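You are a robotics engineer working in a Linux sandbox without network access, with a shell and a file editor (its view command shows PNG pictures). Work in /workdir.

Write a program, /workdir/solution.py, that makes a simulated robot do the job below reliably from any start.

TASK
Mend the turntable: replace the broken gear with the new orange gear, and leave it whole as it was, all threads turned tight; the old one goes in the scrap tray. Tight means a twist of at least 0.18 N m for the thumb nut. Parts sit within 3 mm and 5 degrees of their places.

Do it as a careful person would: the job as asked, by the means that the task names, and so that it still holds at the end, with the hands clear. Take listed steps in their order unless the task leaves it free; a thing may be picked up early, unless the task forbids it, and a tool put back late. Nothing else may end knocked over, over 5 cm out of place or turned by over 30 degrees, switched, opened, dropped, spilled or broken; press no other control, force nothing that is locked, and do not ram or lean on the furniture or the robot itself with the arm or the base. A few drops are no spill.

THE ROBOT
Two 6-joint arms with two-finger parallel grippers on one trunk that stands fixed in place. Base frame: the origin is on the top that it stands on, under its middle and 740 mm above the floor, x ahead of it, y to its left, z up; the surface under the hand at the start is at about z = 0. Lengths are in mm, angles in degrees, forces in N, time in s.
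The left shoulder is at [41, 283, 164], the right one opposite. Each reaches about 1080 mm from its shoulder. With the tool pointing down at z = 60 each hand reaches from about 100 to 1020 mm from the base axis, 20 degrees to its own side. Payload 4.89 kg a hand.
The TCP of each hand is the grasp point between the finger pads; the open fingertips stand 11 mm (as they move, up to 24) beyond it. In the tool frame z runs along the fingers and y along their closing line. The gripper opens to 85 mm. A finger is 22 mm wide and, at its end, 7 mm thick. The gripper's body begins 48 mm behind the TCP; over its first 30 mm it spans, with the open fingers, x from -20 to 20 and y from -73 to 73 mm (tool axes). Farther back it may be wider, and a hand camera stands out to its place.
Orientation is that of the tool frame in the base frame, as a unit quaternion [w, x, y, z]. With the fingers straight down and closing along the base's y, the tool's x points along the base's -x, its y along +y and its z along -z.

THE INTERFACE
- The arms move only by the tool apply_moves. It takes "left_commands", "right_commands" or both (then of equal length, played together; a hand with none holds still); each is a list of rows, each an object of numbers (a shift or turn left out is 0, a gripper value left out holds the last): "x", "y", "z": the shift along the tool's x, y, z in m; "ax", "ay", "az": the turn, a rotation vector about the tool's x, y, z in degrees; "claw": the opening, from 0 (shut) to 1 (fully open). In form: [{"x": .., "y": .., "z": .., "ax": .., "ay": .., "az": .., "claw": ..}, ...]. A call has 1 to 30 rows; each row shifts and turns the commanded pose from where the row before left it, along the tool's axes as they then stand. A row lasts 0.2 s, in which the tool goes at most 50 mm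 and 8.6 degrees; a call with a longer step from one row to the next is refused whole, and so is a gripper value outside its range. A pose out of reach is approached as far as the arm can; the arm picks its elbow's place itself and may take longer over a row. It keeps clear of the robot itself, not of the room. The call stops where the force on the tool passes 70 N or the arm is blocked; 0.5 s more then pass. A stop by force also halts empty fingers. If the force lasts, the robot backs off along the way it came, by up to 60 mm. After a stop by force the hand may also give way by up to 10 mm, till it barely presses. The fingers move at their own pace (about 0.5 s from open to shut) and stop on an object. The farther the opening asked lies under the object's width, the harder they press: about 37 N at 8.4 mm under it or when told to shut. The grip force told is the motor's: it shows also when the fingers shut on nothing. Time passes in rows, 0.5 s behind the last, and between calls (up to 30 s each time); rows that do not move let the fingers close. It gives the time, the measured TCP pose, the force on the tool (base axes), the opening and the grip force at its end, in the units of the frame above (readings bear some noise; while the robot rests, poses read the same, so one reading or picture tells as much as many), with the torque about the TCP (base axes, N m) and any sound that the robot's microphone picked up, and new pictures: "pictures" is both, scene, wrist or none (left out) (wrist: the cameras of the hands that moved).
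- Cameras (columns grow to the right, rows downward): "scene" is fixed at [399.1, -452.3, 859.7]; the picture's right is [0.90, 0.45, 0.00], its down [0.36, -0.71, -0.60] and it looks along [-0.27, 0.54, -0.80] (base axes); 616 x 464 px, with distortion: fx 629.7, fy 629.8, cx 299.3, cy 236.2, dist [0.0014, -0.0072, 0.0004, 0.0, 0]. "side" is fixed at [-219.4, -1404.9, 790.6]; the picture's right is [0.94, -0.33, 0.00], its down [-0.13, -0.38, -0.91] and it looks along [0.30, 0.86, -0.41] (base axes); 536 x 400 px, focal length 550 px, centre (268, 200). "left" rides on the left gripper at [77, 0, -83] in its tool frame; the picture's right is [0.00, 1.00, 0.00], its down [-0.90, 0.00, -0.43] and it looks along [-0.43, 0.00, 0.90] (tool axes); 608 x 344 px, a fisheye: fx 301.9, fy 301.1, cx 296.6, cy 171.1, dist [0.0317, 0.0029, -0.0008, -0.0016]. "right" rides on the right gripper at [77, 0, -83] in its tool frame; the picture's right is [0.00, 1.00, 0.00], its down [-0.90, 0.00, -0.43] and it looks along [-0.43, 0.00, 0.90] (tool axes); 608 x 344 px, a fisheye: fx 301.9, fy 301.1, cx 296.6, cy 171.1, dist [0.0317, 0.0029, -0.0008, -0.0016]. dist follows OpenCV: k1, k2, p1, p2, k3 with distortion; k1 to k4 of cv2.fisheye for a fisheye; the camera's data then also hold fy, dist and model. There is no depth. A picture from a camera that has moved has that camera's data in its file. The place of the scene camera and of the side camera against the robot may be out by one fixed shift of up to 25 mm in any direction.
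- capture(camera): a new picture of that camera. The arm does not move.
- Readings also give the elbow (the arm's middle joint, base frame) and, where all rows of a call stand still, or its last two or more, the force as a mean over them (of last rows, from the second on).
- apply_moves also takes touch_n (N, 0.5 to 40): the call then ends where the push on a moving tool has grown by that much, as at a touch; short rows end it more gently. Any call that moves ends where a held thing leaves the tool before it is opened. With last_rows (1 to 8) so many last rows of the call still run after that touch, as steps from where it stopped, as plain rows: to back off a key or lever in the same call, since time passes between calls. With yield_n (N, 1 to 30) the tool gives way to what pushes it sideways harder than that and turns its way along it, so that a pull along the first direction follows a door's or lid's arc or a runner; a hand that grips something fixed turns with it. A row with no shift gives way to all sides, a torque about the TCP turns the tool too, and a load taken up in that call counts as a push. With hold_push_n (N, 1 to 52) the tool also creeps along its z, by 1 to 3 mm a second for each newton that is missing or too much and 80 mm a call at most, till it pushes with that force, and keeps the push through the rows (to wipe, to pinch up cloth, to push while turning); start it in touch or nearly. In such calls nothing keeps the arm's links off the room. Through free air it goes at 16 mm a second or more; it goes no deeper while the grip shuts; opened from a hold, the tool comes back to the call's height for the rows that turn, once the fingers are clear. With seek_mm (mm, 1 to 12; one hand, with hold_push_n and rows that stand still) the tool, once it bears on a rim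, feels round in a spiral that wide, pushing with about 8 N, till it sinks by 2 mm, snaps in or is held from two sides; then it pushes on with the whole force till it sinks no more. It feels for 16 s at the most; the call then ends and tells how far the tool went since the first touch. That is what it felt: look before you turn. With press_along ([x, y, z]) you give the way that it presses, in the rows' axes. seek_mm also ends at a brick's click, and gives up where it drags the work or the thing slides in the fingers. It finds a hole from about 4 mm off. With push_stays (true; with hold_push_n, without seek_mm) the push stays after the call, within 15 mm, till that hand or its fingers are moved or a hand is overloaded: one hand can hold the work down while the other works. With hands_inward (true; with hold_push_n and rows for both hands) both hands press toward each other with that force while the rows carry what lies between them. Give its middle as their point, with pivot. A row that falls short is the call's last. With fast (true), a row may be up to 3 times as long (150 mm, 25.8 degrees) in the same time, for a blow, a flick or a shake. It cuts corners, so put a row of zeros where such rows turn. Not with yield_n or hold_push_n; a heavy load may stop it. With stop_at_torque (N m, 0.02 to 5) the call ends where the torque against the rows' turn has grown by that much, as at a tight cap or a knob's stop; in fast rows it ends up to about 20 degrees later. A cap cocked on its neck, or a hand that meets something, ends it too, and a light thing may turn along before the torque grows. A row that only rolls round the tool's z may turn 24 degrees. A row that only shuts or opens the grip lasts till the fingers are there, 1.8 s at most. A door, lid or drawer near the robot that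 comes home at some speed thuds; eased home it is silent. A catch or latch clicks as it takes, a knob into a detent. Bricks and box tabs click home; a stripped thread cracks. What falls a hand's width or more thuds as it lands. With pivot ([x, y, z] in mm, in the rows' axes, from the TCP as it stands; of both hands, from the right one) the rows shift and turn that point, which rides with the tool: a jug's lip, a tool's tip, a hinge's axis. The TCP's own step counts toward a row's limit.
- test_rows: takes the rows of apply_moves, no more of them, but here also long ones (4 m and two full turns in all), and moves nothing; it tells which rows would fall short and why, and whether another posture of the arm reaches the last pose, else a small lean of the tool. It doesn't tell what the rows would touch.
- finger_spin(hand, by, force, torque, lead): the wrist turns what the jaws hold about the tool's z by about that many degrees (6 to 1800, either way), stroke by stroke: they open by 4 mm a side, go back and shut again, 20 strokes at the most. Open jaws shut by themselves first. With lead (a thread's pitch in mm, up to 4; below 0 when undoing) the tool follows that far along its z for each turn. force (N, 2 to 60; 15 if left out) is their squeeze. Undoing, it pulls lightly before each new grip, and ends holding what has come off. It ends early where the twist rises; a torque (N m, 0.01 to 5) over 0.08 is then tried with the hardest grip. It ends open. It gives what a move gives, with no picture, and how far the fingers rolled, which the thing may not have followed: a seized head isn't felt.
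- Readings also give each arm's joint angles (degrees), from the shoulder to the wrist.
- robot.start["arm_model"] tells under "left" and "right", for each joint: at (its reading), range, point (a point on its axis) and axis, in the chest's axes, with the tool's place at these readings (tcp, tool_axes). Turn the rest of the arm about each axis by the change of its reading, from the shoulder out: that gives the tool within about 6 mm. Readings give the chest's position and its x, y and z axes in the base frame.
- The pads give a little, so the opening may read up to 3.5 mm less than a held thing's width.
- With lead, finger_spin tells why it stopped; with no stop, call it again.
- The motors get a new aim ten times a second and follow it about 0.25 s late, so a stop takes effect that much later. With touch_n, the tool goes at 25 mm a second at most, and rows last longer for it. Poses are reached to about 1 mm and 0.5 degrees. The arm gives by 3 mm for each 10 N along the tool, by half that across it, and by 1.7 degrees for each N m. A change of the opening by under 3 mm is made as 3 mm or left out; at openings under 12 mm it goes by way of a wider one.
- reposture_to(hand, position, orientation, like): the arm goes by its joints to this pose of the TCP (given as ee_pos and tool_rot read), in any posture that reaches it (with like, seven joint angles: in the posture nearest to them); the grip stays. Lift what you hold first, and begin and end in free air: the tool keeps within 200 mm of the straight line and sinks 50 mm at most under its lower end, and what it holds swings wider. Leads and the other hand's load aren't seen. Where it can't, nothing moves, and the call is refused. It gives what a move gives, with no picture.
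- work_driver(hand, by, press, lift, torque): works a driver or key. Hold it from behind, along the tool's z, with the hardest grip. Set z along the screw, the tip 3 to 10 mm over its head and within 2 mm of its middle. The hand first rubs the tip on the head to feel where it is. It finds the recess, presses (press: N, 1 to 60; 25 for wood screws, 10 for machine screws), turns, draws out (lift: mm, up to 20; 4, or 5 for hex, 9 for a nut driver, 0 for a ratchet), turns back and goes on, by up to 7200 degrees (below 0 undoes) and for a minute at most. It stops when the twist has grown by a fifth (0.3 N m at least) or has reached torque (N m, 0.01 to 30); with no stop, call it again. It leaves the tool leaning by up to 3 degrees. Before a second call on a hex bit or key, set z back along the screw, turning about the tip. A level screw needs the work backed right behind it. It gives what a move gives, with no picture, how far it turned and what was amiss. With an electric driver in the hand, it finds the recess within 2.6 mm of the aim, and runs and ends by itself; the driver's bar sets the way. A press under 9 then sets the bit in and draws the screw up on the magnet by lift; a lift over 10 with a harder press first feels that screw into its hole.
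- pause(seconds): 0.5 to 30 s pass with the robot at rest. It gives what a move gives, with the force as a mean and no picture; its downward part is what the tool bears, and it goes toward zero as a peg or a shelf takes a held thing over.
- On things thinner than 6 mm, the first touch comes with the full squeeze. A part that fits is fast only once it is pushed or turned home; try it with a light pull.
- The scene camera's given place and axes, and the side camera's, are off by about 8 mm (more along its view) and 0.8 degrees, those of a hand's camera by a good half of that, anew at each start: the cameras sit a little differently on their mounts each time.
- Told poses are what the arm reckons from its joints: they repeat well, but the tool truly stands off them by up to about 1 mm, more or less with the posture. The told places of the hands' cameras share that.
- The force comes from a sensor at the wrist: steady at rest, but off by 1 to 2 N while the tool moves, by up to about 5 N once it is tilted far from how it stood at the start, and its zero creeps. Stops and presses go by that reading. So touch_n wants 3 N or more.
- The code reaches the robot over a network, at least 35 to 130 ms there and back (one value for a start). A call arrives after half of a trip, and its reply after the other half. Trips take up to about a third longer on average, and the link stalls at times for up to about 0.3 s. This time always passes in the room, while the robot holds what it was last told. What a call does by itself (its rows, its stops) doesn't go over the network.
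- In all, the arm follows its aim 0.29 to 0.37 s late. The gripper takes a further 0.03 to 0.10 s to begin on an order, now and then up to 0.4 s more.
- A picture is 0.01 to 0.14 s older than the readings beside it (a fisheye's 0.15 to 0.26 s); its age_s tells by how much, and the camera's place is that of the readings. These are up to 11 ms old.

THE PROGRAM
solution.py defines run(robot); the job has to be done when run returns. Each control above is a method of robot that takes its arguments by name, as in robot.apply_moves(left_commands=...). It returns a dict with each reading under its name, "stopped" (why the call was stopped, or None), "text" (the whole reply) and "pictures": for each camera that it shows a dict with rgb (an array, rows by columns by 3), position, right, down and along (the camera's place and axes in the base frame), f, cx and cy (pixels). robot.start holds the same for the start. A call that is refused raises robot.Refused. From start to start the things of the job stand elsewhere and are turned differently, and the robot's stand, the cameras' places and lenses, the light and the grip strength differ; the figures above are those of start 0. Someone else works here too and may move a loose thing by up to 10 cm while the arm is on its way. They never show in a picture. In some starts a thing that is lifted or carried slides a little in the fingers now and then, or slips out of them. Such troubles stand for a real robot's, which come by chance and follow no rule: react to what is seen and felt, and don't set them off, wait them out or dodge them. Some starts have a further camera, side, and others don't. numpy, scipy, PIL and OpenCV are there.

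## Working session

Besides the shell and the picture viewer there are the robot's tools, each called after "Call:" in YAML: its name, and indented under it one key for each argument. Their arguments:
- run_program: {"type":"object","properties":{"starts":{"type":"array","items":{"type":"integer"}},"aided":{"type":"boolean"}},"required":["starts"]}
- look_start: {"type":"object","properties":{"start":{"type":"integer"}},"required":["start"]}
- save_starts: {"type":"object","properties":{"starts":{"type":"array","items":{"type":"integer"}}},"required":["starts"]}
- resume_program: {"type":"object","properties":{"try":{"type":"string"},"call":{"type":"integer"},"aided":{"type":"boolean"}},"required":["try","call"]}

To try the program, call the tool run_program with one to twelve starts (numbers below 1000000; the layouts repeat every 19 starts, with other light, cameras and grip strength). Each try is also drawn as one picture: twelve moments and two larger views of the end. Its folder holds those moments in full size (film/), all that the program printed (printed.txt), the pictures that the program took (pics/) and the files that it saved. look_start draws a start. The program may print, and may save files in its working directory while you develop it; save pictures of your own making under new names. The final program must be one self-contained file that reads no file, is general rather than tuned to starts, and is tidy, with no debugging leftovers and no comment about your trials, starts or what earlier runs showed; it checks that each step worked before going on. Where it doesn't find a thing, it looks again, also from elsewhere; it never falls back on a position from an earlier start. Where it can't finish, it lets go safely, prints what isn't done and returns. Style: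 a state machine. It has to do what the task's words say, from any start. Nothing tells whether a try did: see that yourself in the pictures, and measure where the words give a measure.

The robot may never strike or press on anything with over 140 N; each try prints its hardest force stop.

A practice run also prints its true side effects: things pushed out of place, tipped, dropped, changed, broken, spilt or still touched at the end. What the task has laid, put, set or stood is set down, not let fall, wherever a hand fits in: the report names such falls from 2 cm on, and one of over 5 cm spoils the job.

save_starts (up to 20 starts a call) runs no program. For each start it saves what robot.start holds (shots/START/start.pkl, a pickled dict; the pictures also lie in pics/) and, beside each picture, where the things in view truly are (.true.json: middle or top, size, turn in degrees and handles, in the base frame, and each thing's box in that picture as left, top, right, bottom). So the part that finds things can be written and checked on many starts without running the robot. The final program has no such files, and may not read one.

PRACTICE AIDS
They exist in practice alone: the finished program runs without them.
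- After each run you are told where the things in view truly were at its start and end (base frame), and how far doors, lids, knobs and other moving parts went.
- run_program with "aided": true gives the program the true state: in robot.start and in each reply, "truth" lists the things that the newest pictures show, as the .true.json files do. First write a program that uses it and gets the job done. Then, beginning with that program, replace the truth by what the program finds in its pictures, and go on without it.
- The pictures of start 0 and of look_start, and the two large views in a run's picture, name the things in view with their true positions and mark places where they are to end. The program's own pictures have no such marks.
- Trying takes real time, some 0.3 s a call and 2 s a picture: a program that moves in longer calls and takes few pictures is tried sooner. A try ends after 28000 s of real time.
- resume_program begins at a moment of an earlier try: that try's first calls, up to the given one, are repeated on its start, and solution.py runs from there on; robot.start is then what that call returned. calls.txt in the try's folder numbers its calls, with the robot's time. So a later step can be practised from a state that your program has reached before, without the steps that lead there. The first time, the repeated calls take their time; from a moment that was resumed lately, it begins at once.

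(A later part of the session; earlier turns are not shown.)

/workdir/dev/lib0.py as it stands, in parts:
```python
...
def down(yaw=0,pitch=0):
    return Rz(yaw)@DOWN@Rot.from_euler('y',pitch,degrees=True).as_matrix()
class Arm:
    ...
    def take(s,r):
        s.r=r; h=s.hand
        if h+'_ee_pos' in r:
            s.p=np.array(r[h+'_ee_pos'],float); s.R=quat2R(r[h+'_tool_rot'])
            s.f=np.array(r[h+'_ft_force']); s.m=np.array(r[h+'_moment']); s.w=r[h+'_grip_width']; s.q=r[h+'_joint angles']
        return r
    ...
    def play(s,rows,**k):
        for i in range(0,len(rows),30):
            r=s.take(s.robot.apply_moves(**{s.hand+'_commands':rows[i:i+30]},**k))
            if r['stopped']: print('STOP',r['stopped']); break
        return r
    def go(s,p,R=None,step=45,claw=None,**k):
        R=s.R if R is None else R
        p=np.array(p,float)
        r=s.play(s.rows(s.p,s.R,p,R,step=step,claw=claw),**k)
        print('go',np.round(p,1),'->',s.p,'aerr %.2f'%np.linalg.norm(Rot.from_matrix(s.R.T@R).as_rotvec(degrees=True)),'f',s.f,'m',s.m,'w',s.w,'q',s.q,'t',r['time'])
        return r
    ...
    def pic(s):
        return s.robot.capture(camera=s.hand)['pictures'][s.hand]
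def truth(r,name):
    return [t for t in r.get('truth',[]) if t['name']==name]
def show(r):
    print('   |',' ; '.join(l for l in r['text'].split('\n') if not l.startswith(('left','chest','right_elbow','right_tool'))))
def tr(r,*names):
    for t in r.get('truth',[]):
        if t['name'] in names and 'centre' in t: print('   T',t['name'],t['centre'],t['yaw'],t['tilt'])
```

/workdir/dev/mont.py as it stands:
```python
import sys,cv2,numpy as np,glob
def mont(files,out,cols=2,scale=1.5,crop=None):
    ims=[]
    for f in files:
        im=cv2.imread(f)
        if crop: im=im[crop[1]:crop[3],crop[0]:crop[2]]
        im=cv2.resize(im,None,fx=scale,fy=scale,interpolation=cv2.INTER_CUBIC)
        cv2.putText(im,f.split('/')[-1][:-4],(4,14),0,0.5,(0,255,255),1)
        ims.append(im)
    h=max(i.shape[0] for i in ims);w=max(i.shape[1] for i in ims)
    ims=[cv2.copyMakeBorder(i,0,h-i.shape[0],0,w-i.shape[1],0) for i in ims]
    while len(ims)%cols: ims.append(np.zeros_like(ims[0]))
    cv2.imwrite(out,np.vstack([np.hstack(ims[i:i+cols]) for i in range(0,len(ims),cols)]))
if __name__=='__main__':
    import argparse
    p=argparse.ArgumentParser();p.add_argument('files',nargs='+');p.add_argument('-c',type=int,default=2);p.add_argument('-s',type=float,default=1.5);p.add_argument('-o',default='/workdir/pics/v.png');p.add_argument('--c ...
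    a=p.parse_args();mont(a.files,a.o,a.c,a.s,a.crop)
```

```bash
cd /workdir; cut -c1-330 runs/003_start13/printed.txt | head -16; ls runs/003_start13/pics/*.png | xargs -n1 basename | tr '\n' ' '; python3 dev/mont.py $(ls runs/003_start13/pics/*right.png | sed -n '3p;5,10p') -c 2 -s 1.4
```

```text
go [556.1 -74.9 360. ] -> [555.7 -75.2 360. ] aerr 0.00 f [ 0.6 -0.4 -0.1] m [ 0.05  0.08 -0.01] w 85.2 q [22.0, 13.3, 0.0, 73.1, 86.4, 90.0, 22.0] t 0.9
go [320.  60. 300.] -> [320.7  60.2 299.7] aerr 0.26 f [ 1.  -0.6  0. ] m [0.08 0.11 0.02] w 85.2 q [47.4, 5.5, 0.0, 91.2, 96.7, 90.2, 47.5] t 3.1
go [320. 140. 200.] -> [319.3 140.3 200. ] aerr 0.11 f [-0.4  0.6  0.6] m [-0.11 -0.05  0.01] w 70.0 q [52.6, 18.0, 0.0, 90.7, 108.7, 89.9, -37.4] t 6.3
go [320. 140. 160.] -> [320.2 139.5 159.9] aerr 0.26 f [-0.3  0.1  0.3] m [-0.03 -0.05  0.03] w 70.0 q [52.5, 20.0, 0.0, 94.2, 114.1, 89.8, -37.5] t 7.2
go [320. 140. 138.] -> [319.5 139.6 138.3] aerr 0.23 f [0.1 0.2 0. ] m [-0.06  0.    0.02] w 70.0 q [52.6, 21.1, 0.0, 96.3, 117.7, 90.0, -37.4] t 9.0
grip 0 -> 46.1 38.0 [0.3 0.1 0. ] [319.6 139.5 138.5]
go [320. 140. 145.] -> [320.2 140.6 144.2] aerr 0.26 f [-0.3 -0.4 -1.5] m [-0.04 -0.05 -0.01] w 46.1 q [52.6, 21.0, 0.0, 95.3, 116.2, 89.9, -37.4] t 12.8
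   | time: 12.8 ; right_ee_pos: [320.2, 140.6, 144.2] ; right_ft_force: [-0.3, -0.4, -1.5] ; right_moment: [-0.04, -0.05, -0.01] ; right_grip_width: 46.1 ; right_grasp_force: 37.6 ; right_joint angles: [52.6, 21.0, 0.0, 95.3, 116.2, 89.9, -37.4] ; right joints allow a turn about the tool's z of: [210.0, -130.0]
go [320. 140. 200.] -> [319.8 140.4 200.2] aerr 0.27 f [ 0.2  0.3 -1.8] m [-0.04  0.03  0.  ] w 46.1 q [52.6, 18.1, 0.0, 90.5, 108.5, 89.9, -37.4] t 14.7
   | time: 15.8 ; right_ee_pos: [319.8, 140.3, 200.1] ; right_ft_force: [-0.1, 0.5, -1.6] ; right_mean force: [0.2, 0.32, -1.76] ; right_moment: [-0.08, -0.01, -0.01] ; right_grip_width: 46.1 ; right_grasp_force: 37.5 ; right_joint angles: [52.6, 18.1, 0.0, 90.6, 108.5, 89.9, -37.4]
   T teal gear [320.0, 140.0, 85.0] -90.0 0
   T dotted platter [320.0, 141.0, 181.0] -90.0 1
go [180. -50. 200.] -> [180.1 -50.  199. ] aerr 0.24 f [ 0.1  0.7 -1.3] m [-0.11  0.02 -0.01] w 46.1 q [52.1, -13.9, 0.0, 124.2, 110.2, 90.3, -37.9] t 18.0
go [180. -50.  50.] -> [179.9 -49.8  50.8] aerr 0.36 f [ 0.8  0.7 -0.8] m [-0.12  0.12  0.01] w 46.1 q [51.9, 1.0, 0.0, 138.1, 139.4, 90.0, -38.1] t 19.6
STOP stopped in row 1 (right hand): the force on the tool changed by as much as was asked; the commanded pose now lies on the row's line, as far along as the tool got
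go [180. -50.  20.] -> [179.6 -49.9  31.1] aerr 0.36 f [0.5 1.3 0.7] m [-0.22  0.1  -0.01] w 46.1 q [51.9, 4.1, 0.0, 139.3, 143.8, 90.0, -38.1] t 21.4
000_left.png 000_right.png 000_scene.png 000_side.png 006_right.png 013_right.png 014_side.png 022_right.png 024_right.png 026_right.png 029_right.png 031_right.png 037_right.png 040_right.png 
```

View /workdir/pics/v.png

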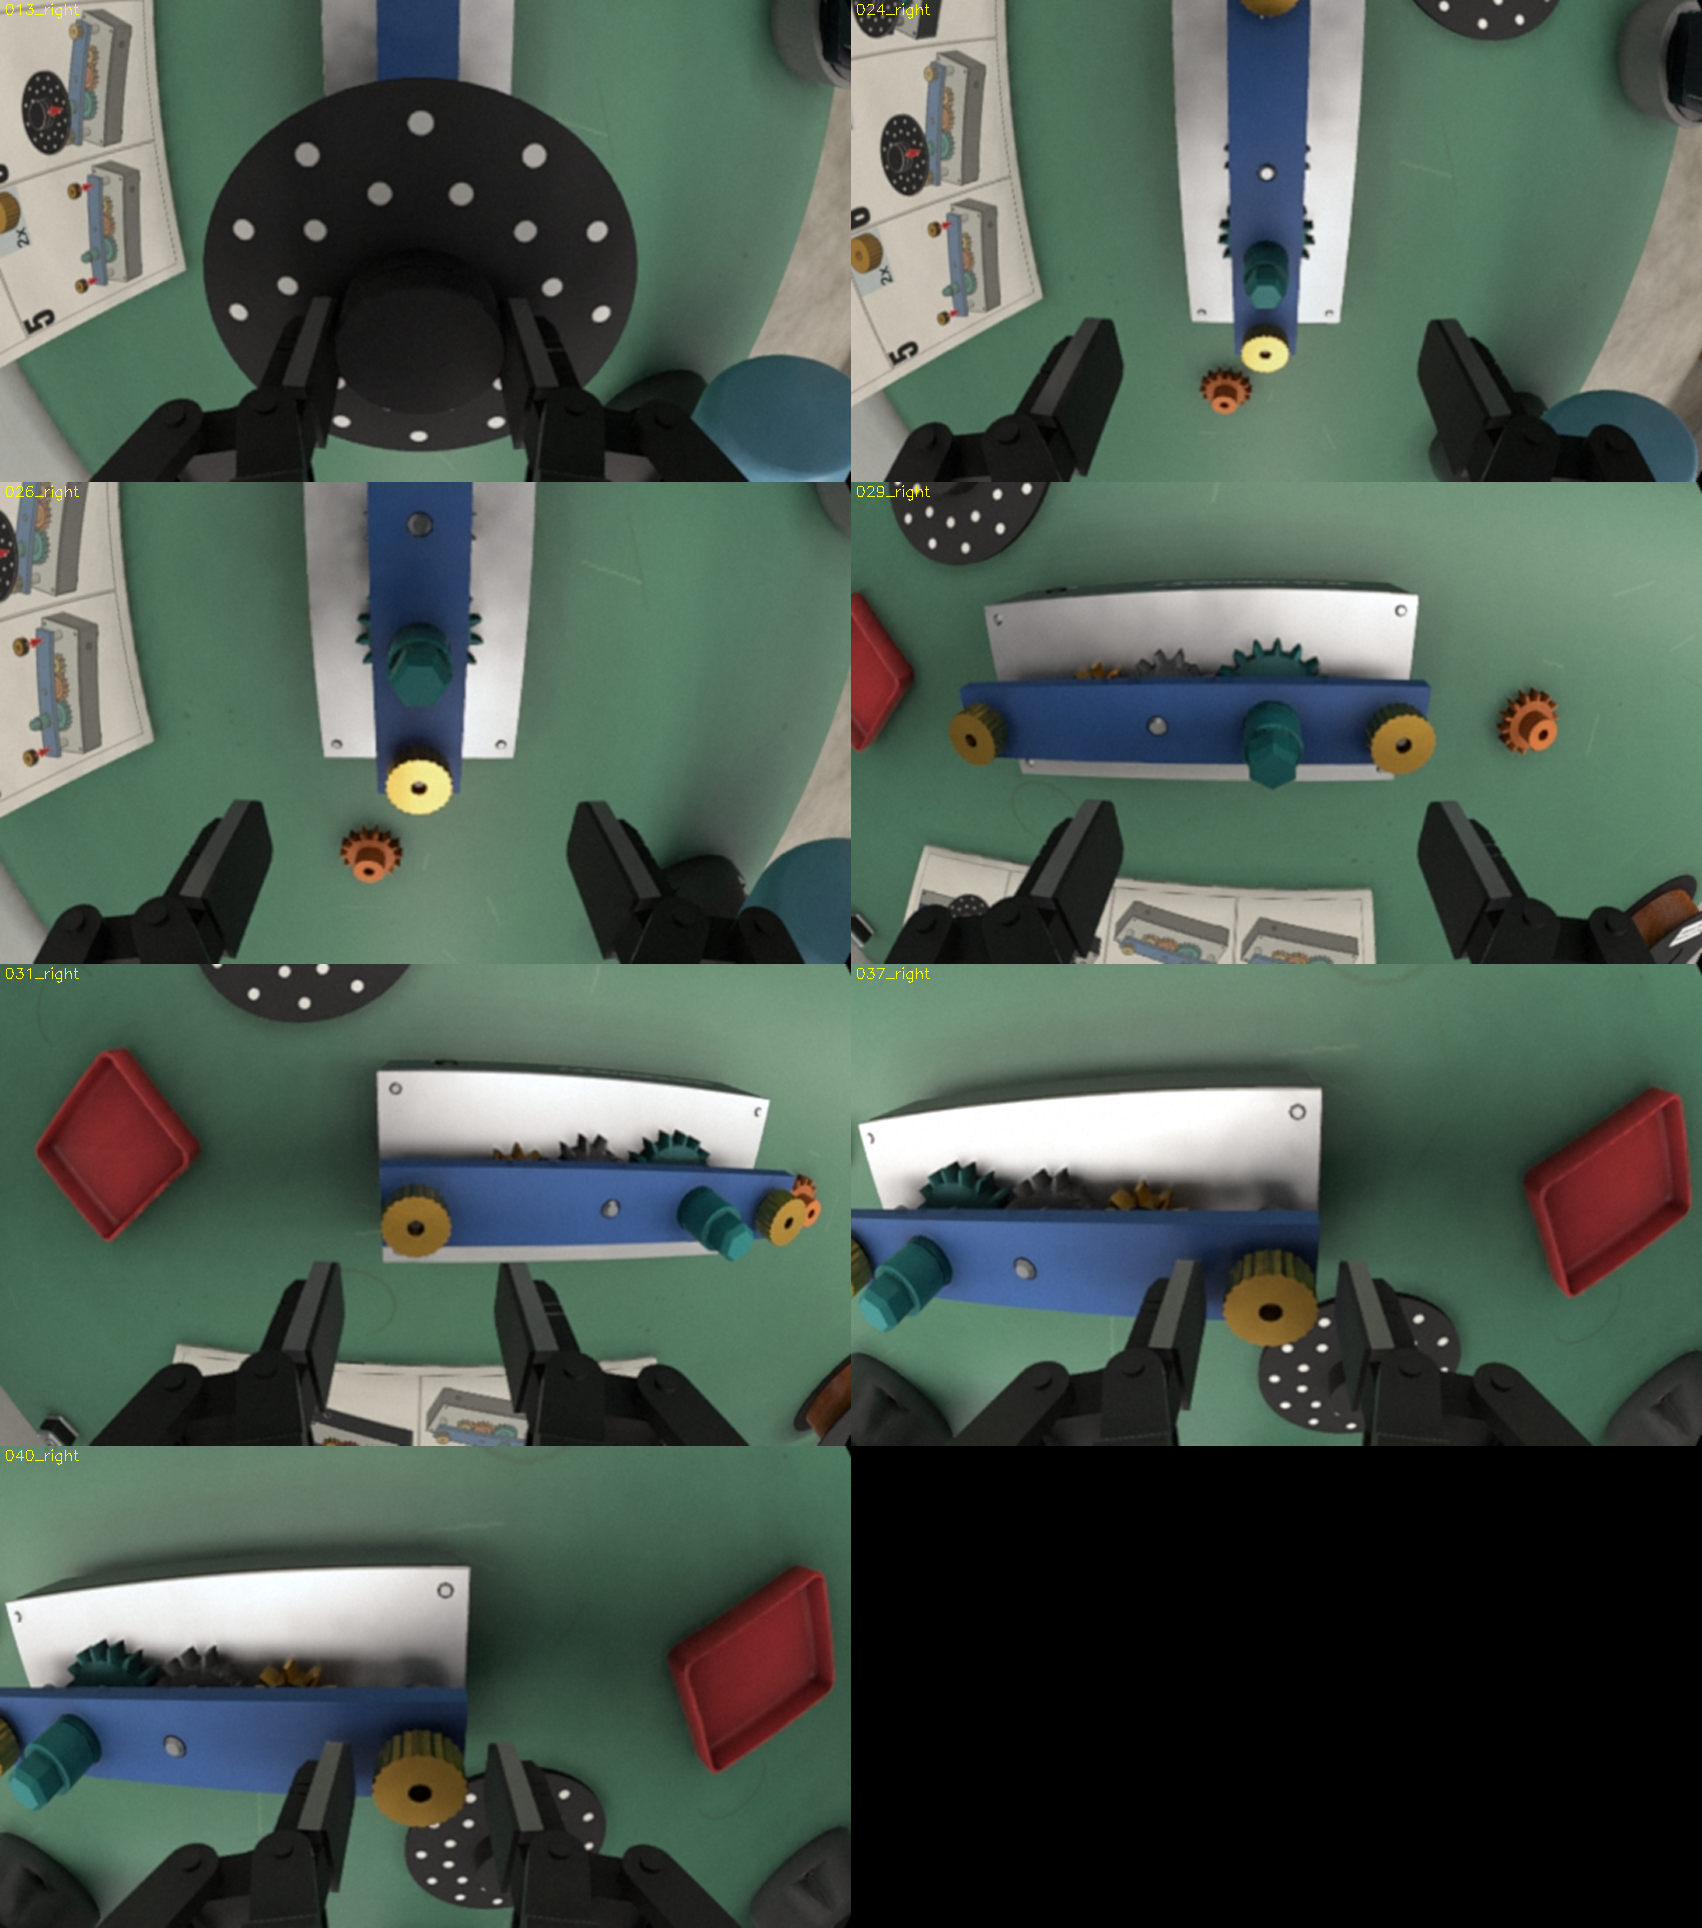

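```bash
cd /workdir/dev; tail -5 ../runs/003_start13/calls.txt | cut -c1-200; cat > e3.py <<'EOF'
def run(robot):
    a=Arm(robot,'right')
    for i in range(4):
        t=time.time()
        r=a.take(robot.finger_spin(hand='right',by=-1800,force=15,lead=-1.0)); show(r); print(time.time()-t, [k for k in r if not k.startswith(('left','right'))])
        tr(robot.capture(camera='right'),'thumb nut')
        if a.w<30: break
EOF
cat lib0.py e3.py > ../solution.py
```

```text
28 36.1 s apply_moves
29 61.7 s finger_spin
30 61.8 s capture
31 123.0 s finger_spin
32 123.1 s capture
```

Call:
resume_program:
  try: "003_start13"
  call: 32
  aided: true

```text
start 13: the program ran to its end; ended at 217 s after 4 calls; force stops 0; side effects: tt nut2 is still touched; picture: runs/004_start13/film.png
truly, at the start (base frame, mm): teal gear middle [320.0, 140.0, 85.0], turned -90.0 degrees; orange gear middle [355.0, 317.0, 13.0], turned 129.0 degrees; blue bridge middle [320.0, 100.0, 82.0], turned -90.0 degrees; dotted platter middle [320.0, 140.0, 120.0], turned -90.0 degrees; thumb nut middle [320.0, 190.0, 94.0], turned -90.0 degrees; thumb nut middle [320.0, 10.0, 94.0], turned -90.0 degrees; broken gear middle [320.0, 93.0, 63.0], turned -90.0 degrees; scrap tray top [314.0, -192.0, 4.0], turned -56.0 degrees; leaflet middle [597.0, 10.0, 133.0], turned -92.0 degrees; filament spool middle [670.0, 660.0, 32.0], turned -90.0 degrees; turntable housing middle [320.0, 100.0, 49.0], turned -90.0 degrees; scrap tray middle [314.0, -192.0, 11.0], turned -56.0 degrees
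truly, at the end (base frame, mm): teal gear middle [319.0, 139.0, 85.0], turned -91.0 degrees; orange gear middle [355.0, 317.0, 13.0], turned 129.0 degrees; blue bridge middle [319.0, 99.0, 82.0], turned -91.0 degrees; dotted platter middle [180.0, -49.0, 13.0], turned -90.0 degrees; thumb nut middle [320.0, 189.0, 94.0], turned -91.0 degrees; thumb nut middle [318.0, 9.0, 105.0], turned -70.0 degrees; broken gear middle [319.0, 92.0, 63.0], turned -91.0 degrees; scrap tray top [314.0, -192.0, 4.0], turned -56.0 degrees; turntable housing middle [319.0, 99.0, 49.0], turned -91.0 degrees; scrap tray middle [314.0, -192.0, 11.0], turned -56.0 degrees; leaflet middle [597.0, 10.0, 133.0], turned -92.0 degrees; filament spool middle [670.0, 660.0, 32.0], turned -90.0 degrees
   | time: 199.0 ; right_ee_pos: [318.7, 9.3, 117.7] ; right_ft_force: [0.4, 0.8, 1.2] ; right_mean force: [0.25, 0.58, 0.94] ; right_moment: [-0.14, 0.06, 0.01] ; right_grip_width: 38.8 ; right_grasp_force: 0.1 ; right_joint angles: [43.7, 8.6, 0.0, 116.1, 124.2, 90.6, -145.9] ; fingers rolled: -910.0 ; strokes: 6
118.84779357910156 ['stopped', 'text', 'time', 'chest position', 'chest axes', 'fingers rolled', 'strokes', 'truth', 'pictures']
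   T thumb nut [320.0, 189.0, 94.0] -91.0 0
   T thumb nut [318.0, 9.0, 100.0] 100.0 0
   | time: 216.4 ; right_ee_pos: [317.1, 8.8, 122.9] ; right_ft_force: [0.6, 0.5, -0.4] ; right_moment: [-0.1, 0.09, 0.02] ; right_grip_width: 26.0 ; right_grasp_force: 37.8 ; right_joint angles: [43.8, 8.1, 0.0, 115.8, 123.2, 90.6, -155.9] ; fingers rolled: -190.0 ; strokes: 2 ; stopped: it has come off its thread and is still held
28.75293254852295 ['stopped', 'text', 'time', 'chest position', 'chest axes', 'fingers rolled', 'strokes', 'truth', 'pictures']
   T thumb nut [320.0, 189.0, 94.0] -91.0 0
   T thumb nut [318.0, 9.0, 105.0] -70.0 1
```

```bash
cd /workdir; ls runs
```

```text
002_start13
003_start13
004_start13
```

```bash
cd /workdir/dev; cat > e4.py <<'EOF'
def run(robot):
    t0=time.time()
    a=Arm(robot,'right')
    P=np.array(truth(robot.start,'dotted platter')[0]['centre'])
    a.go([a.p[0],a.p[1],360],down(0))
    a.go([P[0],P[1]-60,300],down(0)); a.pic()
    a.go([P[0],P[1],200],down(0)); a.pic()
    def st(tag,rows,**k):
        p0,R0,t=a.p,a.R,a.r['time']
        r=a.play(rows,**k)
        print(tag,a.p,np.round(Rot.from_matrix(down(0).T@a.R).as_rotvec(degrees=True),2),'f',a.f,a.m,'w',a.w,'dt %.1f'%(r['time']-t))
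    if P[1]<60:
      for i in range(3): st('zero',[dict(x=0)])
      for i in range(2): a.take(robot.pause(seconds=0.5)); print('pause',a.p,a.f,a.m)
      for i in range(5): st('x+.3',[dict(x=0.0003)])
      for i in range(5): st('x-.3',[dict(x=-0.0003)])
      for i in range(3): st('y+10',[dict(y=0.01)]); st('y-10',[dict(y=-0.01)])
      for i in range(3): st('z+1',[dict(z=0.001)])
      st('z-3',[dict(z=-0.003)])
      for i in range(3): st('az.3',[dict(az=0.3)])
      st('az',[dict(az=-.9)])
      st('roll',[dict(az=-24)]*7); st('roll',[dict(az=24)]*13); 
      try: st('rollfast',[dict(az=-52)]*6,fast=True)
      except robot.Refused as e: print(e); st('roll',[dict(az=-24)]*13)
      st('roll+z',[dict(az=24,z=0.00007)]*7)
      for w in (40,36,34,20,10,0,85): st('claw%d'%w,[dict(claw=w/85)])
    for yaw,z,pit in ((0,170,0),(60,170,0),(120,170,0),(180,200,0),(90,200,-20),(90,200,15),(0,200,-20),(-60,170,0),(-100,220,0)):
        a.go([P[0],P[1],z],down(yaw,pit)); a.pic()
    print('real',time.time()-t0,t0)
EOF
cat lib0.py e4.py > ../solution.py
```

```text
(no output)
```

Call:
run_program:
  starts: [0,10,4,12]
  aided: true

```text
start 0: the program ran to its end; ended at 72 s after 64 calls; force stops 0; side effects: none; picture: runs/005_start0/film.png
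truly, at the start (base frame, mm): teal gear middle [220.0, 40.0, 85.0], turned -90.0 degrees; orange gear middle [257.0, 164.0, 13.0], turned -169.0 degrees; blue bridge middle [220.0, 0.0, 82.0], turned -90.0 degrees; dotted platter middle [220.0, 40.0, 120.0], turned -90.0 degrees; thumb nut middle [220.0, 90.0, 94.0], turned -90.0 degrees; thumb nut middle [220.0, -90.0, 94.0], turned -90.0 degrees; broken gear middle [220.0, -7.0, 63.0], turned -90.0 degrees; scrap tray top [150.0, -212.0, 4.0], turned -98.0 degrees; leaflet middle [525.0, -102.0, 133.0], turned -77.0 degrees; filament spool middle [570.0, 560.0, 32.0], turned -90.0 degrees; stepper motor middle [600.0, -580.0, 31.0], turned -75.0 degrees; scrap tray middle [150.0, -212.0, 11.0], turned -98.0 degrees; turntable housing middle [220.0, 0.0, 49.0], turned -90.0 degrees
truly, at the end (base frame, mm): teal gear middle [220.0, 40.0, 85.0], turned -90.0 degrees; orange gear middle [257.0, 164.0, 13.0], turned -169.0 degrees; blue bridge middle [220.0, 0.0, 82.0], turned -90.0 degrees; dotted platter middle [220.0, 40.0, 120.0], turned -90.0 degrees; thumb nut middle [220.0, 90.0, 94.0], turned -90.0 degrees; thumb nut middle [220.0, -90.0, 94.0], turned -90.0 degrees; broken gear middle [220.0, -7.0, 63.0], turned -90.0 degrees; scrap tray top [150.0, -212.0, 4.0], turned -98.0 degrees; turntable housing middle [220.0, 0.0, 49.0], turned -90.0 degrees; scrap tray middle [150.0, -212.0, 11.0], turned -98.0 degrees; leaflet middle [525.0, -102.0, 133.0], turned -77.0 degrees; filament spool middle [570.0, 560.0, 32.0], turned -90.0 degrees
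5.2 dt 2.1
roll [220.4  40.1 199.7] [ -0.28   0.42 120.92] f [-0.3  0.1 -0.7] [-0.03 -0.04  0.  ] w 85.2 dt 3.3
row 1 steps farther than a row can; nothing moved
roll [220.7  40.2 199.6] [  0.51   0.34 168.86] f [-0.1 -0.1 -0.7] [0.01 0.01 0.  ] w 85.2 dt 3.3
roll+z [220.7  40.3 199.6] [ -0.23   0.12 -23.32] f [-0.3  0.5 -0.5] [-0.09 -0.02  0.02] w 85.2 dt 2.1
claw40 [220.7  40.3 199.6] [ -0.23   0.12 -23.32] f [-0.4  0.4 -0.3] [-0.08 -0.02  0.02] w 39.6 dt 1.2
claw36 [220.7  40.3 199.6] [ -0.23   0.12 -23.32] f [-0.3  0.3 -0.3] [-0.06 -0.01  0.01] w 35.6 dt 1.5
claw34 [220.7  40.3 199.6] [ -0.23   0.12 -23.32] f [-0.2  0.3 -0.4] [-0.07  0.01  0.01] w 35.6 dt 1.0
claw20 [220.7  40.3 199.6] [ -0.23   0.12 -23.32] f [-0.5  0.5 -0.5] [-0.1  -0.03  0.01] w 19.6 dt 1.3
claw10 [220.7  40.3 199.6] [ -0.23   0.12 -23.32] f [-0.3  0.3 -0.6] [-0.07 -0.01  0.01] w 9.6 dt 1.2
claw0 [220.7  40.3 199.6] [ -0.23   0.12 -23.32] f [-0.3  0.6 -0.5] [-0.1  -0.01  0.01] w 0.0 dt 1.1
claw85 [220.7  40.3 199.6] [ -0.23   0.12 -23.32] f [-0.2  0.5 -0.5] [-0.1   0.01  0.01] w 85.2 dt 1.5
go [220.  40. 170.] -> [219.8  39.7 169.6] aerr 0.20 f [ 0.8 -0.1 -0.1] m [-0.01  0.13  0.03] w 85.2 q [54.8, 2.4, 0.0, 114.4, 116.9, 89.9, 54.7] t 52.8
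go [220.  40. 170.] -> [220.3  40.1 169.7] aerr 0.28 f [-0.5  0.3 -0.2] m [-0.05 -0.07  0.  ] w 85.2 q [54.9, 2.5, 0.0, 114.3, 116.9, 90.1, -4.9] t 55.1
go [220.  40. 170.] -> [220.2  40.2 170.1] aerr 0.11 f [ 0.  -0.3  0. ] m [0.03 0.   0.04] w 85.2 q [54.8, 2.5, 0.0, 114.3, 116.8, 89.9, -65.2] t 57.5
go [220.  40. 200.] -> [220.6  39.8 199.3] aerr 0.20 f [ 0.6  0.1 -0.6] m [0.01 0.09 0.  ] w 85.2 q [54.8, 0.7, 0.0, 111.4, 112.1, 90.1, -125.3] t 59.9
go [220.  40. 200.] -> [219.9  40.1 200.4] aerr 0.28 f [ 0.6  0.4 -0.2] m [-0.03  0.09  0.02] w 85.2 q [47.8, -7.6, 0.0, 125.5, 133.1, 76.6, -40.1] t 63.1
go [220.  40. 200.] -> [219.7  40.6 200.7] aerr 0.51 f [-0.4  0.3 -0.8] m [-0.07 -0.04  0.04] w 85.2 q [59.0, 8.4, 0.0, 100.6, 96.2, 98.1, -30.1] t 64.8
go [220.  40. 200.] -> [219.9  39.6 198.9] aerr 0.56 f [0.2 0.3 0.3] m [-0.03  0.06 -0.01] w 85.2 q [63.6, -0.2, 0.0, 117.2, 126.0, 107.4, 62.1] t 68.0
go [220.  40. 170.] -> [220.   40.2 169.9] aerr 0.49 f [ 0.   0.  -0.6] m [-0.03  0.01  0.02] w 85.2 q [55.0, 2.4, 0.0, 114.5, 117.2, 90.2, 115.3] t 70.4
go [220.  40. 220.] -> [219.9  40.3 220.1] aerr 0.43 f [ 0.3  0.6 -0.9] m [-0.07  0.06  0.01] w 85.2 q [54.9, -0.4, 0.0, 109.3, 109.0, 90.1, 154.7] t 72.1
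real 95.33246493339539 1798181211.321045

start 10: the program ran to its end; ended at 24 s after 23 calls; force stops 0; side effects: none; picture: runs/005_start10/film.png
truly, at the start (base frame, mm): teal gear middle [320.0, 240.0, 85.0], turned -90.0 degrees; orange gear middle [265.0, 393.0, 13.0], turned -126.0 degrees; blue bridge middle [320.0, 200.0, 82.0], turned -90.0 degrees; dotted platter middle [320.0, 240.0, 120.0], turned -90.0 degrees; thumb nut middle [320.0, 290.0, 94.0], turned -90.0 degrees; thumb nut middle [320.0, 110.0, 94.0], turned -90.0 degrees; broken gear middle [320.0, 193.0, 63.0], turned -90.0 degrees; scrap tray top [478.0, -87.0, 4.0], turned -69.0 degrees; turntable housing middle [320.0, 200.0, 49.0], turned -90.0 degrees; leaflet middle [583.0, 228.0, 133.0], turned -71.0 degrees; filament spool middle [670.0, 760.0, 32.0], turned -90.0 degrees; scrap tray middle [478.0, -87.0, 11.0], turned -69.0 degrees
truly, at the end (base frame, mm): teal gear middle [320.0, 240.0, 85.0], turned -90.0 degrees; orange gear middle [265.0, 393.0, 13.0], turned -126.0 degrees; blue bridge middle [320.0, 200.0, 82.0], turned -90.0 degrees; dotted platter middle [320.0, 240.0, 120.0], turned -90.0 degrees; thumb nut middle [320.0, 290.0, 94.0], turned -90.0 degrees; thumb nut middle [320.0, 110.0, 94.0], turned -90.0 degrees; broken gear middle [320.0, 193.0, 63.0], turned -90.0 degrees; scrap tray top [478.0, -87.0, 4.0], turned -69.0 degrees; turntable housing middle [320.0, 200.0, 49.0], turned -90.0 degrees; leaflet middle [583.0, 228.0, 133.0], turned -71.0 degrees; filament spool middle [670.0, 760.0, 32.0], turned -90.0 degrees; scrap tray middle [478.0, -87.0, 11.0], turned -69.0 degrees
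go [386.2  45.9 360. ] -> [386.   46.2 360. ] aerr 0.20 f [-0.5 -0.1 -0.2] m [ 0.02 -0.08  0.  ] w 85.1 q [41.4, 8.2, 0.0, 79.3, 87.6, 90.0, 41.5] t 0.9
go [320. 180. 300.] -> [319.5 179.6 299.4] aerr 0.28 f [-0.5  0.   0.3] m [ 0.03 -0.09  0.01] w 85.1 q [54.8, 20.5, 0.0, 72.6, 92.9, 90.2, 54.9] t 2.3
go [320. 240. 200.] -> [319.7 240.7 200.4] aerr 0.36 f [-0.4  0.3  0. ] m [ 0.   -0.08  0.01] w 85.1 q [57.6, 30.4, 0.0, 72.6, 103.1, 89.9, 57.2] t 3.6
go [320. 240. 170.] -> [319.8 239.2 170.3] aerr 0.16 f [-0.4  0.1 -0.3] m [ 0.03 -0.07  0.01] w 85.1 q [57.6, 31.4, 0.0, 75.6, 106.9, 89.9, 57.7] t 4.5
go [320. 240. 170.] -> [319.8 240.1 170.1] aerr 0.41 f [-0.1  0.1  0.4] m [-0.01  0.01  0.01] w 85.1 q [57.5, 31.5, 0.0, 75.4, 106.8, 89.8, -2.6] t 6.9
go [320. 240. 170.] -> [319.8 240.2 170.1] aerr 0.19 f [-0.4 -0.3  0.3] m [ 0.05 -0.07  0.01] w 85.1 q [57.7, 31.5, 0.0, 75.5, 106.9, 90.1, -62.4] t 9.2
go [320. 240. 200.] -> [319.7 240.2 199.6] aerr 0.38 f [-0.6  0.3  0.1] m [-0.04 -0.07 -0.01] w 85.1 q [57.7, 30.3, 0.0, 72.9, 103.3, 90.0, -122.0] t 11.5
go [320. 240. 200.] -> [319.8 240.  200. ] aerr 0.28 f [0.1 0.6 0.2] m [-0.09 -0.01 -0.02] w 85.1 q [53.6, 22.6, 0.0, 91.2, 130.4, 78.4, -34.8] t 14.7
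go [320. 240. 200.] -> [319.9 240.4 200. ] aerr 0.18 f [-0.1  0.   0.7] m [ 0.03 -0.01  0.02] w 85.1 q [60.2, 39.2, 0.0, 56.3, 82.4, 97.4, -28.9] t 16.4
go [320. 240. 200.] -> [319.6 240.4 200.4] aerr 0.32 f [-0.2  0.5 -0.4] m [-0.09 -0.06 -0.03] w 85.1 q [63.6, 28.2, 0.0, 80.6, 117.9, 107.6, 62.1] t 19.6
go [320. 240. 170.] -> [320.2 240.1 169.2] aerr 0.11 f [-0.3  0.2  0.4] m [-0.02 -0.05  0.01] w 85.1 q [57.6, 31.5, 0.0, 75.6, 107.1, 89.9, 117.6] t 21.9
go [320. 240. 220.] -> [319.9 239.8 220.2] aerr 0.41 f [-0.4 -0.1 -0.3] m [ 0.01 -0.07  0.03] w 85.1 q [57.7, 29.8, 0.0, 70.5, 100.3, 90.4, 157.9] t 23.6
real 47.68310809135437 1798181212.6475093

start 4: the program ran to its end; ended at 25 s after 23 calls; force stops 0; side effects: none; picture: runs/005_start4/film.png
truly, at the start (base frame, mm): teal gear middle [270.0, 190.0, 85.0], turned -90.0 degrees; orange gear middle [130.0, 304.0, 13.0], turned -179.0 degrees; blue bridge middle [270.0, 150.0, 82.0], turned -90.0 degrees; dotted platter middle [270.0, 190.0, 120.0], turned -90.0 degrees; thumb nut middle [270.0, 240.0, 94.0], turned -90.0 degrees; thumb nut middle [270.0, 60.0, 94.0], turned -90.0 degrees; broken gear middle [270.0, 143.0, 63.0], turned -90.0 degrees; scrap tray top [354.0, -194.0, 4.0], turned -74.0 degrees; leaflet middle [522.0, 207.0, 133.0], turned -91.0 degrees; filament spool middle [620.0, 710.0, 32.0], turned -90.0 degrees; scrap tray middle [354.0, -194.0, 11.0], turned -74.0 degrees; turntable housing middle [270.0, 150.0, 49.0], turned -90.0 degrees
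truly, at the end (base frame, mm): teal gear middle [270.0, 190.0, 85.0], turned -90.0 degrees; orange gear middle [130.0, 304.0, 13.0], turned -179.0 degrees; blue bridge middle [270.0, 150.0, 82.0], turned -90.0 degrees; dotted platter middle [270.0, 190.0, 120.0], turned -90.0 degrees; thumb nut middle [270.0, 240.0, 94.0], turned -90.0 degrees; thumb nut middle [270.0, 60.0, 94.0], turned -90.0 degrees; broken gear middle [270.0, 143.0, 63.0], turned -90.0 degrees; scrap tray top [354.0, -194.0, 4.0], turned -74.0 degrees; turntable housing middle [270.0, 150.0, 49.0], turned -90.0 degrees; leaflet middle [522.0, 207.0, 133.0], turned -91.0 degrees; filament spool middle [620.0, 710.0, 32.0], turned -90.0 degrees; scrap tray middle [354.0, -194.0, 11.0], turned -74.0 degrees
go [560.3 -33.5 360. ] -> [559.8 -33.4 360.3] aerr 0.16 f [ 0.  -0.3  0.2] m [0.03 0.   0.01] w 85.2 q [25.5, 17.3, 0.0, 68.0, 85.4, 90.0, 25.5] t 1.1
go [270. 130. 300.] -> [270.2 129.6 300.5] aerr 0.11 f [ 0.2 -0.3 -0.5] m [0.03 0.01 0.03] w 85.2 q [55.9, 11.2, 0.0, 84.4, 95.7, 90.1, 55.9] t 3.5
go [270. 190. 200.] -> [269.6 189.5 199.7] aerr 0.16 f [0.7 0.2 0.6] m [-0.05  0.1   0.02] w 85.2 q [59.0, 21.7, 0.0, 85.7, 107.2, 89.9, 59.0] t 5.0
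go [270. 190. 170.] -> [270.1 190.1 170.2] aerr 0.16 f [ 0.1 -0.5  0.6] m [0.06 0.02 0.03] w 85.2 q [59.0, 23.0, 0.0, 88.3, 111.4, 89.9, 59.0] t 5.9
go [270. 190. 170.] -> [270.6 190.3 169.8] aerr 0.28 f [-0.1  0.2  0.5] m [-0.04 -0.02  0.01] w 85.2 q [58.9, 23.1, 0.0, 88.3, 111.3, 89.9, -0.9] t 8.3
go [270. 190. 170.] -> [269.6 190.5 169.6] aerr 0.28 f [ 0.6 -0.1  0.1] m [0.   0.08 0.01] w 85.2 q [59.1, 23.2, 0.0, 88.2, 111.2, 90.0, -61.2] t 10.6
go [270. 190. 200.] -> [270.2 189.7 200.5] aerr 0.49 f [ 0.4 -0.2 -0.3] m [0.02 0.04 0.01] w 85.2 q [59.0, 21.5, 0.0, 85.8, 107.5, 90.0, -121.4] t 12.9
go [270. 190. 200.] -> [269.9 189.6 200.8] aerr 0.71 f [ 0.3 -0.7  0.3] m [0.05 0.07 0.02] w 85.2 q [54.8, 14.2, 0.0, 102.6, 133.7, 79.0, -33.0] t 16.1
go [270. 190. 200.] -> [270.  189.4 200. ] aerr 0.41 f [ 0.2  0.1 -0.6] m [-0.06  0.02  0.02] w 85.2 q [61.6, 29.5, 0.0, 71.8, 88.0, 96.9, -27.9] t 17.8
go [270. 190. 200.] -> [270.  189.9 199.7] aerr 0.30 f [ 0.   0.5 -0.9] m [-0.09 -0.06  0.  ] w 85.2 q [65.9, 20.3, 0.0, 92.3, 121.2, 108.4, 64.4] t 20.9
go [270. 190. 170.] -> [269.5 189.5 169.7] aerr 0.10 f [0.  0.3 0.2] m [-0.06  0.    0.03] w 85.2 q [59.0, 23.0, 0.0, 88.5, 111.5, 90.0, 119.2] t 23.3
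go [270. 190. 220.] -> [270.7 190.  220.6] aerr 0.38 f [ 0.6 -0.4  0.2] m [0.03 0.08 0.02] w 85.2 q [58.9, 20.8, 0.0, 83.7, 104.7, 89.8, 159.1] t 25.0
real 50.94154381752014 1798181213.9292712

start 12: the program ran to its end; ended at 71 s after 64 calls; force stops 0; side effects: none; picture: runs/005_start12/film.png
truly, at the start (base frame, mm): teal gear middle [320.0, 40.0, 85.0], turned -90.0 degrees; orange gear middle [215.0, 57.0, 13.0], turned 151.0 degrees; blue bridge middle [320.0, 0.0, 82.0], turned -90.0 degrees; dotted platter middle [320.0, 40.0, 120.0], turned -90.0 degrees; thumb nut middle [320.0, 90.0, 94.0], turned -90.0 degrees; thumb nut middle [320.0, -90.0, 94.0], turned -90.0 degrees; broken gear middle [320.0, -7.0, 63.0], turned -90.0 degrees; scrap tray top [429.0, -271.0, 4.0], turned -66.0 degrees; leaflet middle [671.0, 24.0, 133.0], turned -74.0 degrees; turntable housing middle [320.0, 0.0, 49.0], turned -90.0 degrees; stepper motor middle [700.0, -580.0, 31.0], turned -75.0 degrees; scrap tray middle [429.0, -271.0, 11.0], turned -66.0 degrees
truly, at the end (base frame, mm): teal gear middle [320.0, 40.0, 85.0], turned -90.0 degrees; orange gear middle [215.0, 57.0, 13.0], turned 151.0 degrees; blue bridge middle [320.0, 0.0, 82.0], turned -90.0 degrees; dotted platter middle [320.0, 40.0, 120.0], turned -90.0 degrees; thumb nut middle [320.0, 90.0, 94.0], turned -90.0 degrees; thumb nut middle [320.0, -90.0, 94.0], turned -90.0 degrees; broken gear middle [320.0, -7.0, 63.0], turned -90.0 degrees; scrap tray top [429.0, -271.0, 4.0], turned -66.0 degrees; turntable housing middle [320.0, 0.0, 49.0], turned -90.0 degrees; leaflet middle [671.0, 24.0, 133.0], turned -74.0 degrees; scrap tray middle [429.0, -271.0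, 11.0], turned -66.0 degrees
2 -0.1 -0.2] [0.01 0.03 0.  ] w 85.3 dt 2.2
roll [321.2  40.  200.5] [  0.     0.57 129.94] f [ 0.4 -0.2  0.2] [0.   0.05 0.01] w 85.3 dt 3.3
row 1 steps farther than a row can; nothing moved
roll [321.   40.1 200.4] [  0.89   0.89 177.48] f [ 0.4 -0.1  0.2] [0.   0.05 0.01] w 85.3 dt 3.3
roll+z [321.   40.  200.2] [ -0.46   0.11 -14.25] f [ 0.  -0.2 -0.2] [ 0.02 -0.02  0.  ] w 85.3 dt 2.3
claw40 [320.9  40.  200.2] [ -0.46   0.11 -14.25] f [ 0.1 -0.4  0. ] [0.03 0.   0.  ] w 40.0 dt 1.1
claw36 [320.9  40.  200.2] [ -0.46   0.11 -14.25] f [ 0.1 -0.3  0. ] [0.02 0.   0.  ] w 36.0 dt 1.5
claw34 [320.9  40.  200.2] [ -0.46   0.11 -14.25] f [ 0.2 -0.3  0.1] [0.02 0.01 0.  ] w 32.8 dt 1.4
claw20 [320.9  40.  200.2] [ -0.46   0.11 -14.25] f [ 0.2 -0.2  0. ] [0. 0. 0.] w 20.2 dt 1.1
claw10 [320.9  40.  200.1] [ -0.46   0.11 -14.25] f [ 0.4 -0.3 -0.1] [0.02 0.04 0.  ] w 10.1 dt 1.1
claw0 [320.9  40.  200.1] [ -0.46   0.11 -14.25] f [ 0.2 -0.1  0. ] [-0.01  0.01  0.  ] w 0.0 dt 1.0
claw85 [320.9  40.  200.1] [ -0.46   0.11 -14.25] f [ 0.1 -0.2  0.1] [ 0.02 -0.01  0.  ] w 85.3 dt 1.5
go [320.  40. 170.] -> [320.1  40.2 170.3] aerr 0.23 f [ 0.3 -0.3  0.1] m [0.03 0.04 0.01] w 85.3 q [45.8, 8.0, 0.0, 108.1, 116.1, 90.0, 46.0] t 51.7
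go [320.  40. 170.] -> [320.1  39.9 170. ] aerr 0.36 f [ 0.  -0.6  0.3] m [ 0.06 -0.02  0.01] w 85.3 q [45.9, 8.1, 0.0, 108.0, 116.0, 90.1, -14.3] t 54.0
go [320.  40. 170.] -> [320.2  39.9 169.8] aerr 0.15 f [0.4 0.  0.3] m [-0.02  0.06  0.  ] w 85.3 q [45.9, 8.1, 0.0, 108.1, 116.2, 90.1, -74.0] t 56.4
go [320.  40. 200.] -> [319.7  39.7 200.6] aerr 0.43 f [0.3 0.  0.1] m [-0.01  0.02 -0.03] w 85.3 q [45.8, 6.1, 0.0, 105.5, 111.9, 89.9, -134.1] t 58.7
go [320.  40. 200.] -> [319.9  40.5 199.2] aerr 0.51 f [ 0.  -0.2 -0.3] m [ 0.   -0.02 -0.01] w 85.3 q [38.4, -0.5, 0.0, 118.4, 130.1, 74.3, -49.9] t 61.9
go [320.  40. 200.] -> [319.7  39.6 200. ] aerr 0.34 f [ 0.4 -0.1  0.1] m [0.03 0.05 0.  ] w 85.3 q [50.4, 13.3, 0.0, 95.1, 96.9, 99.8, -38.6] t 63.6
go [320.  40. 200.] -> [319.7  39.4 200.1] aerr 0.30 f [-0.3  0.4  0. ] m [-0.05 -0.09  0.01] w 85.3 q [53.1, 3.8, 0.0, 113.9, 130.2, 105.8, 51.3] t 66.8
go [320.  40. 170.] -> [320.2  40.1 169.6] aerr 0.52 f [ 0.2 -0.6  0.1] m [0.07 0.03 0.01] w 85.3 q [45.8, 8.3, 0.0, 107.8, 115.6, 89.8, 105.6] t 69.1
go [320.  40. 220.] -> [320.1  39.8 220. ] aerr 0.51 f [0.4 0.  0. ] m [-0.02  0.04 -0.02] w 85.3 q [45.7, 5.1, 0.0, 103.6, 109.1, 89.7, 145.8] t 71.1
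real 92.35613656044006 1798181212.212378
```

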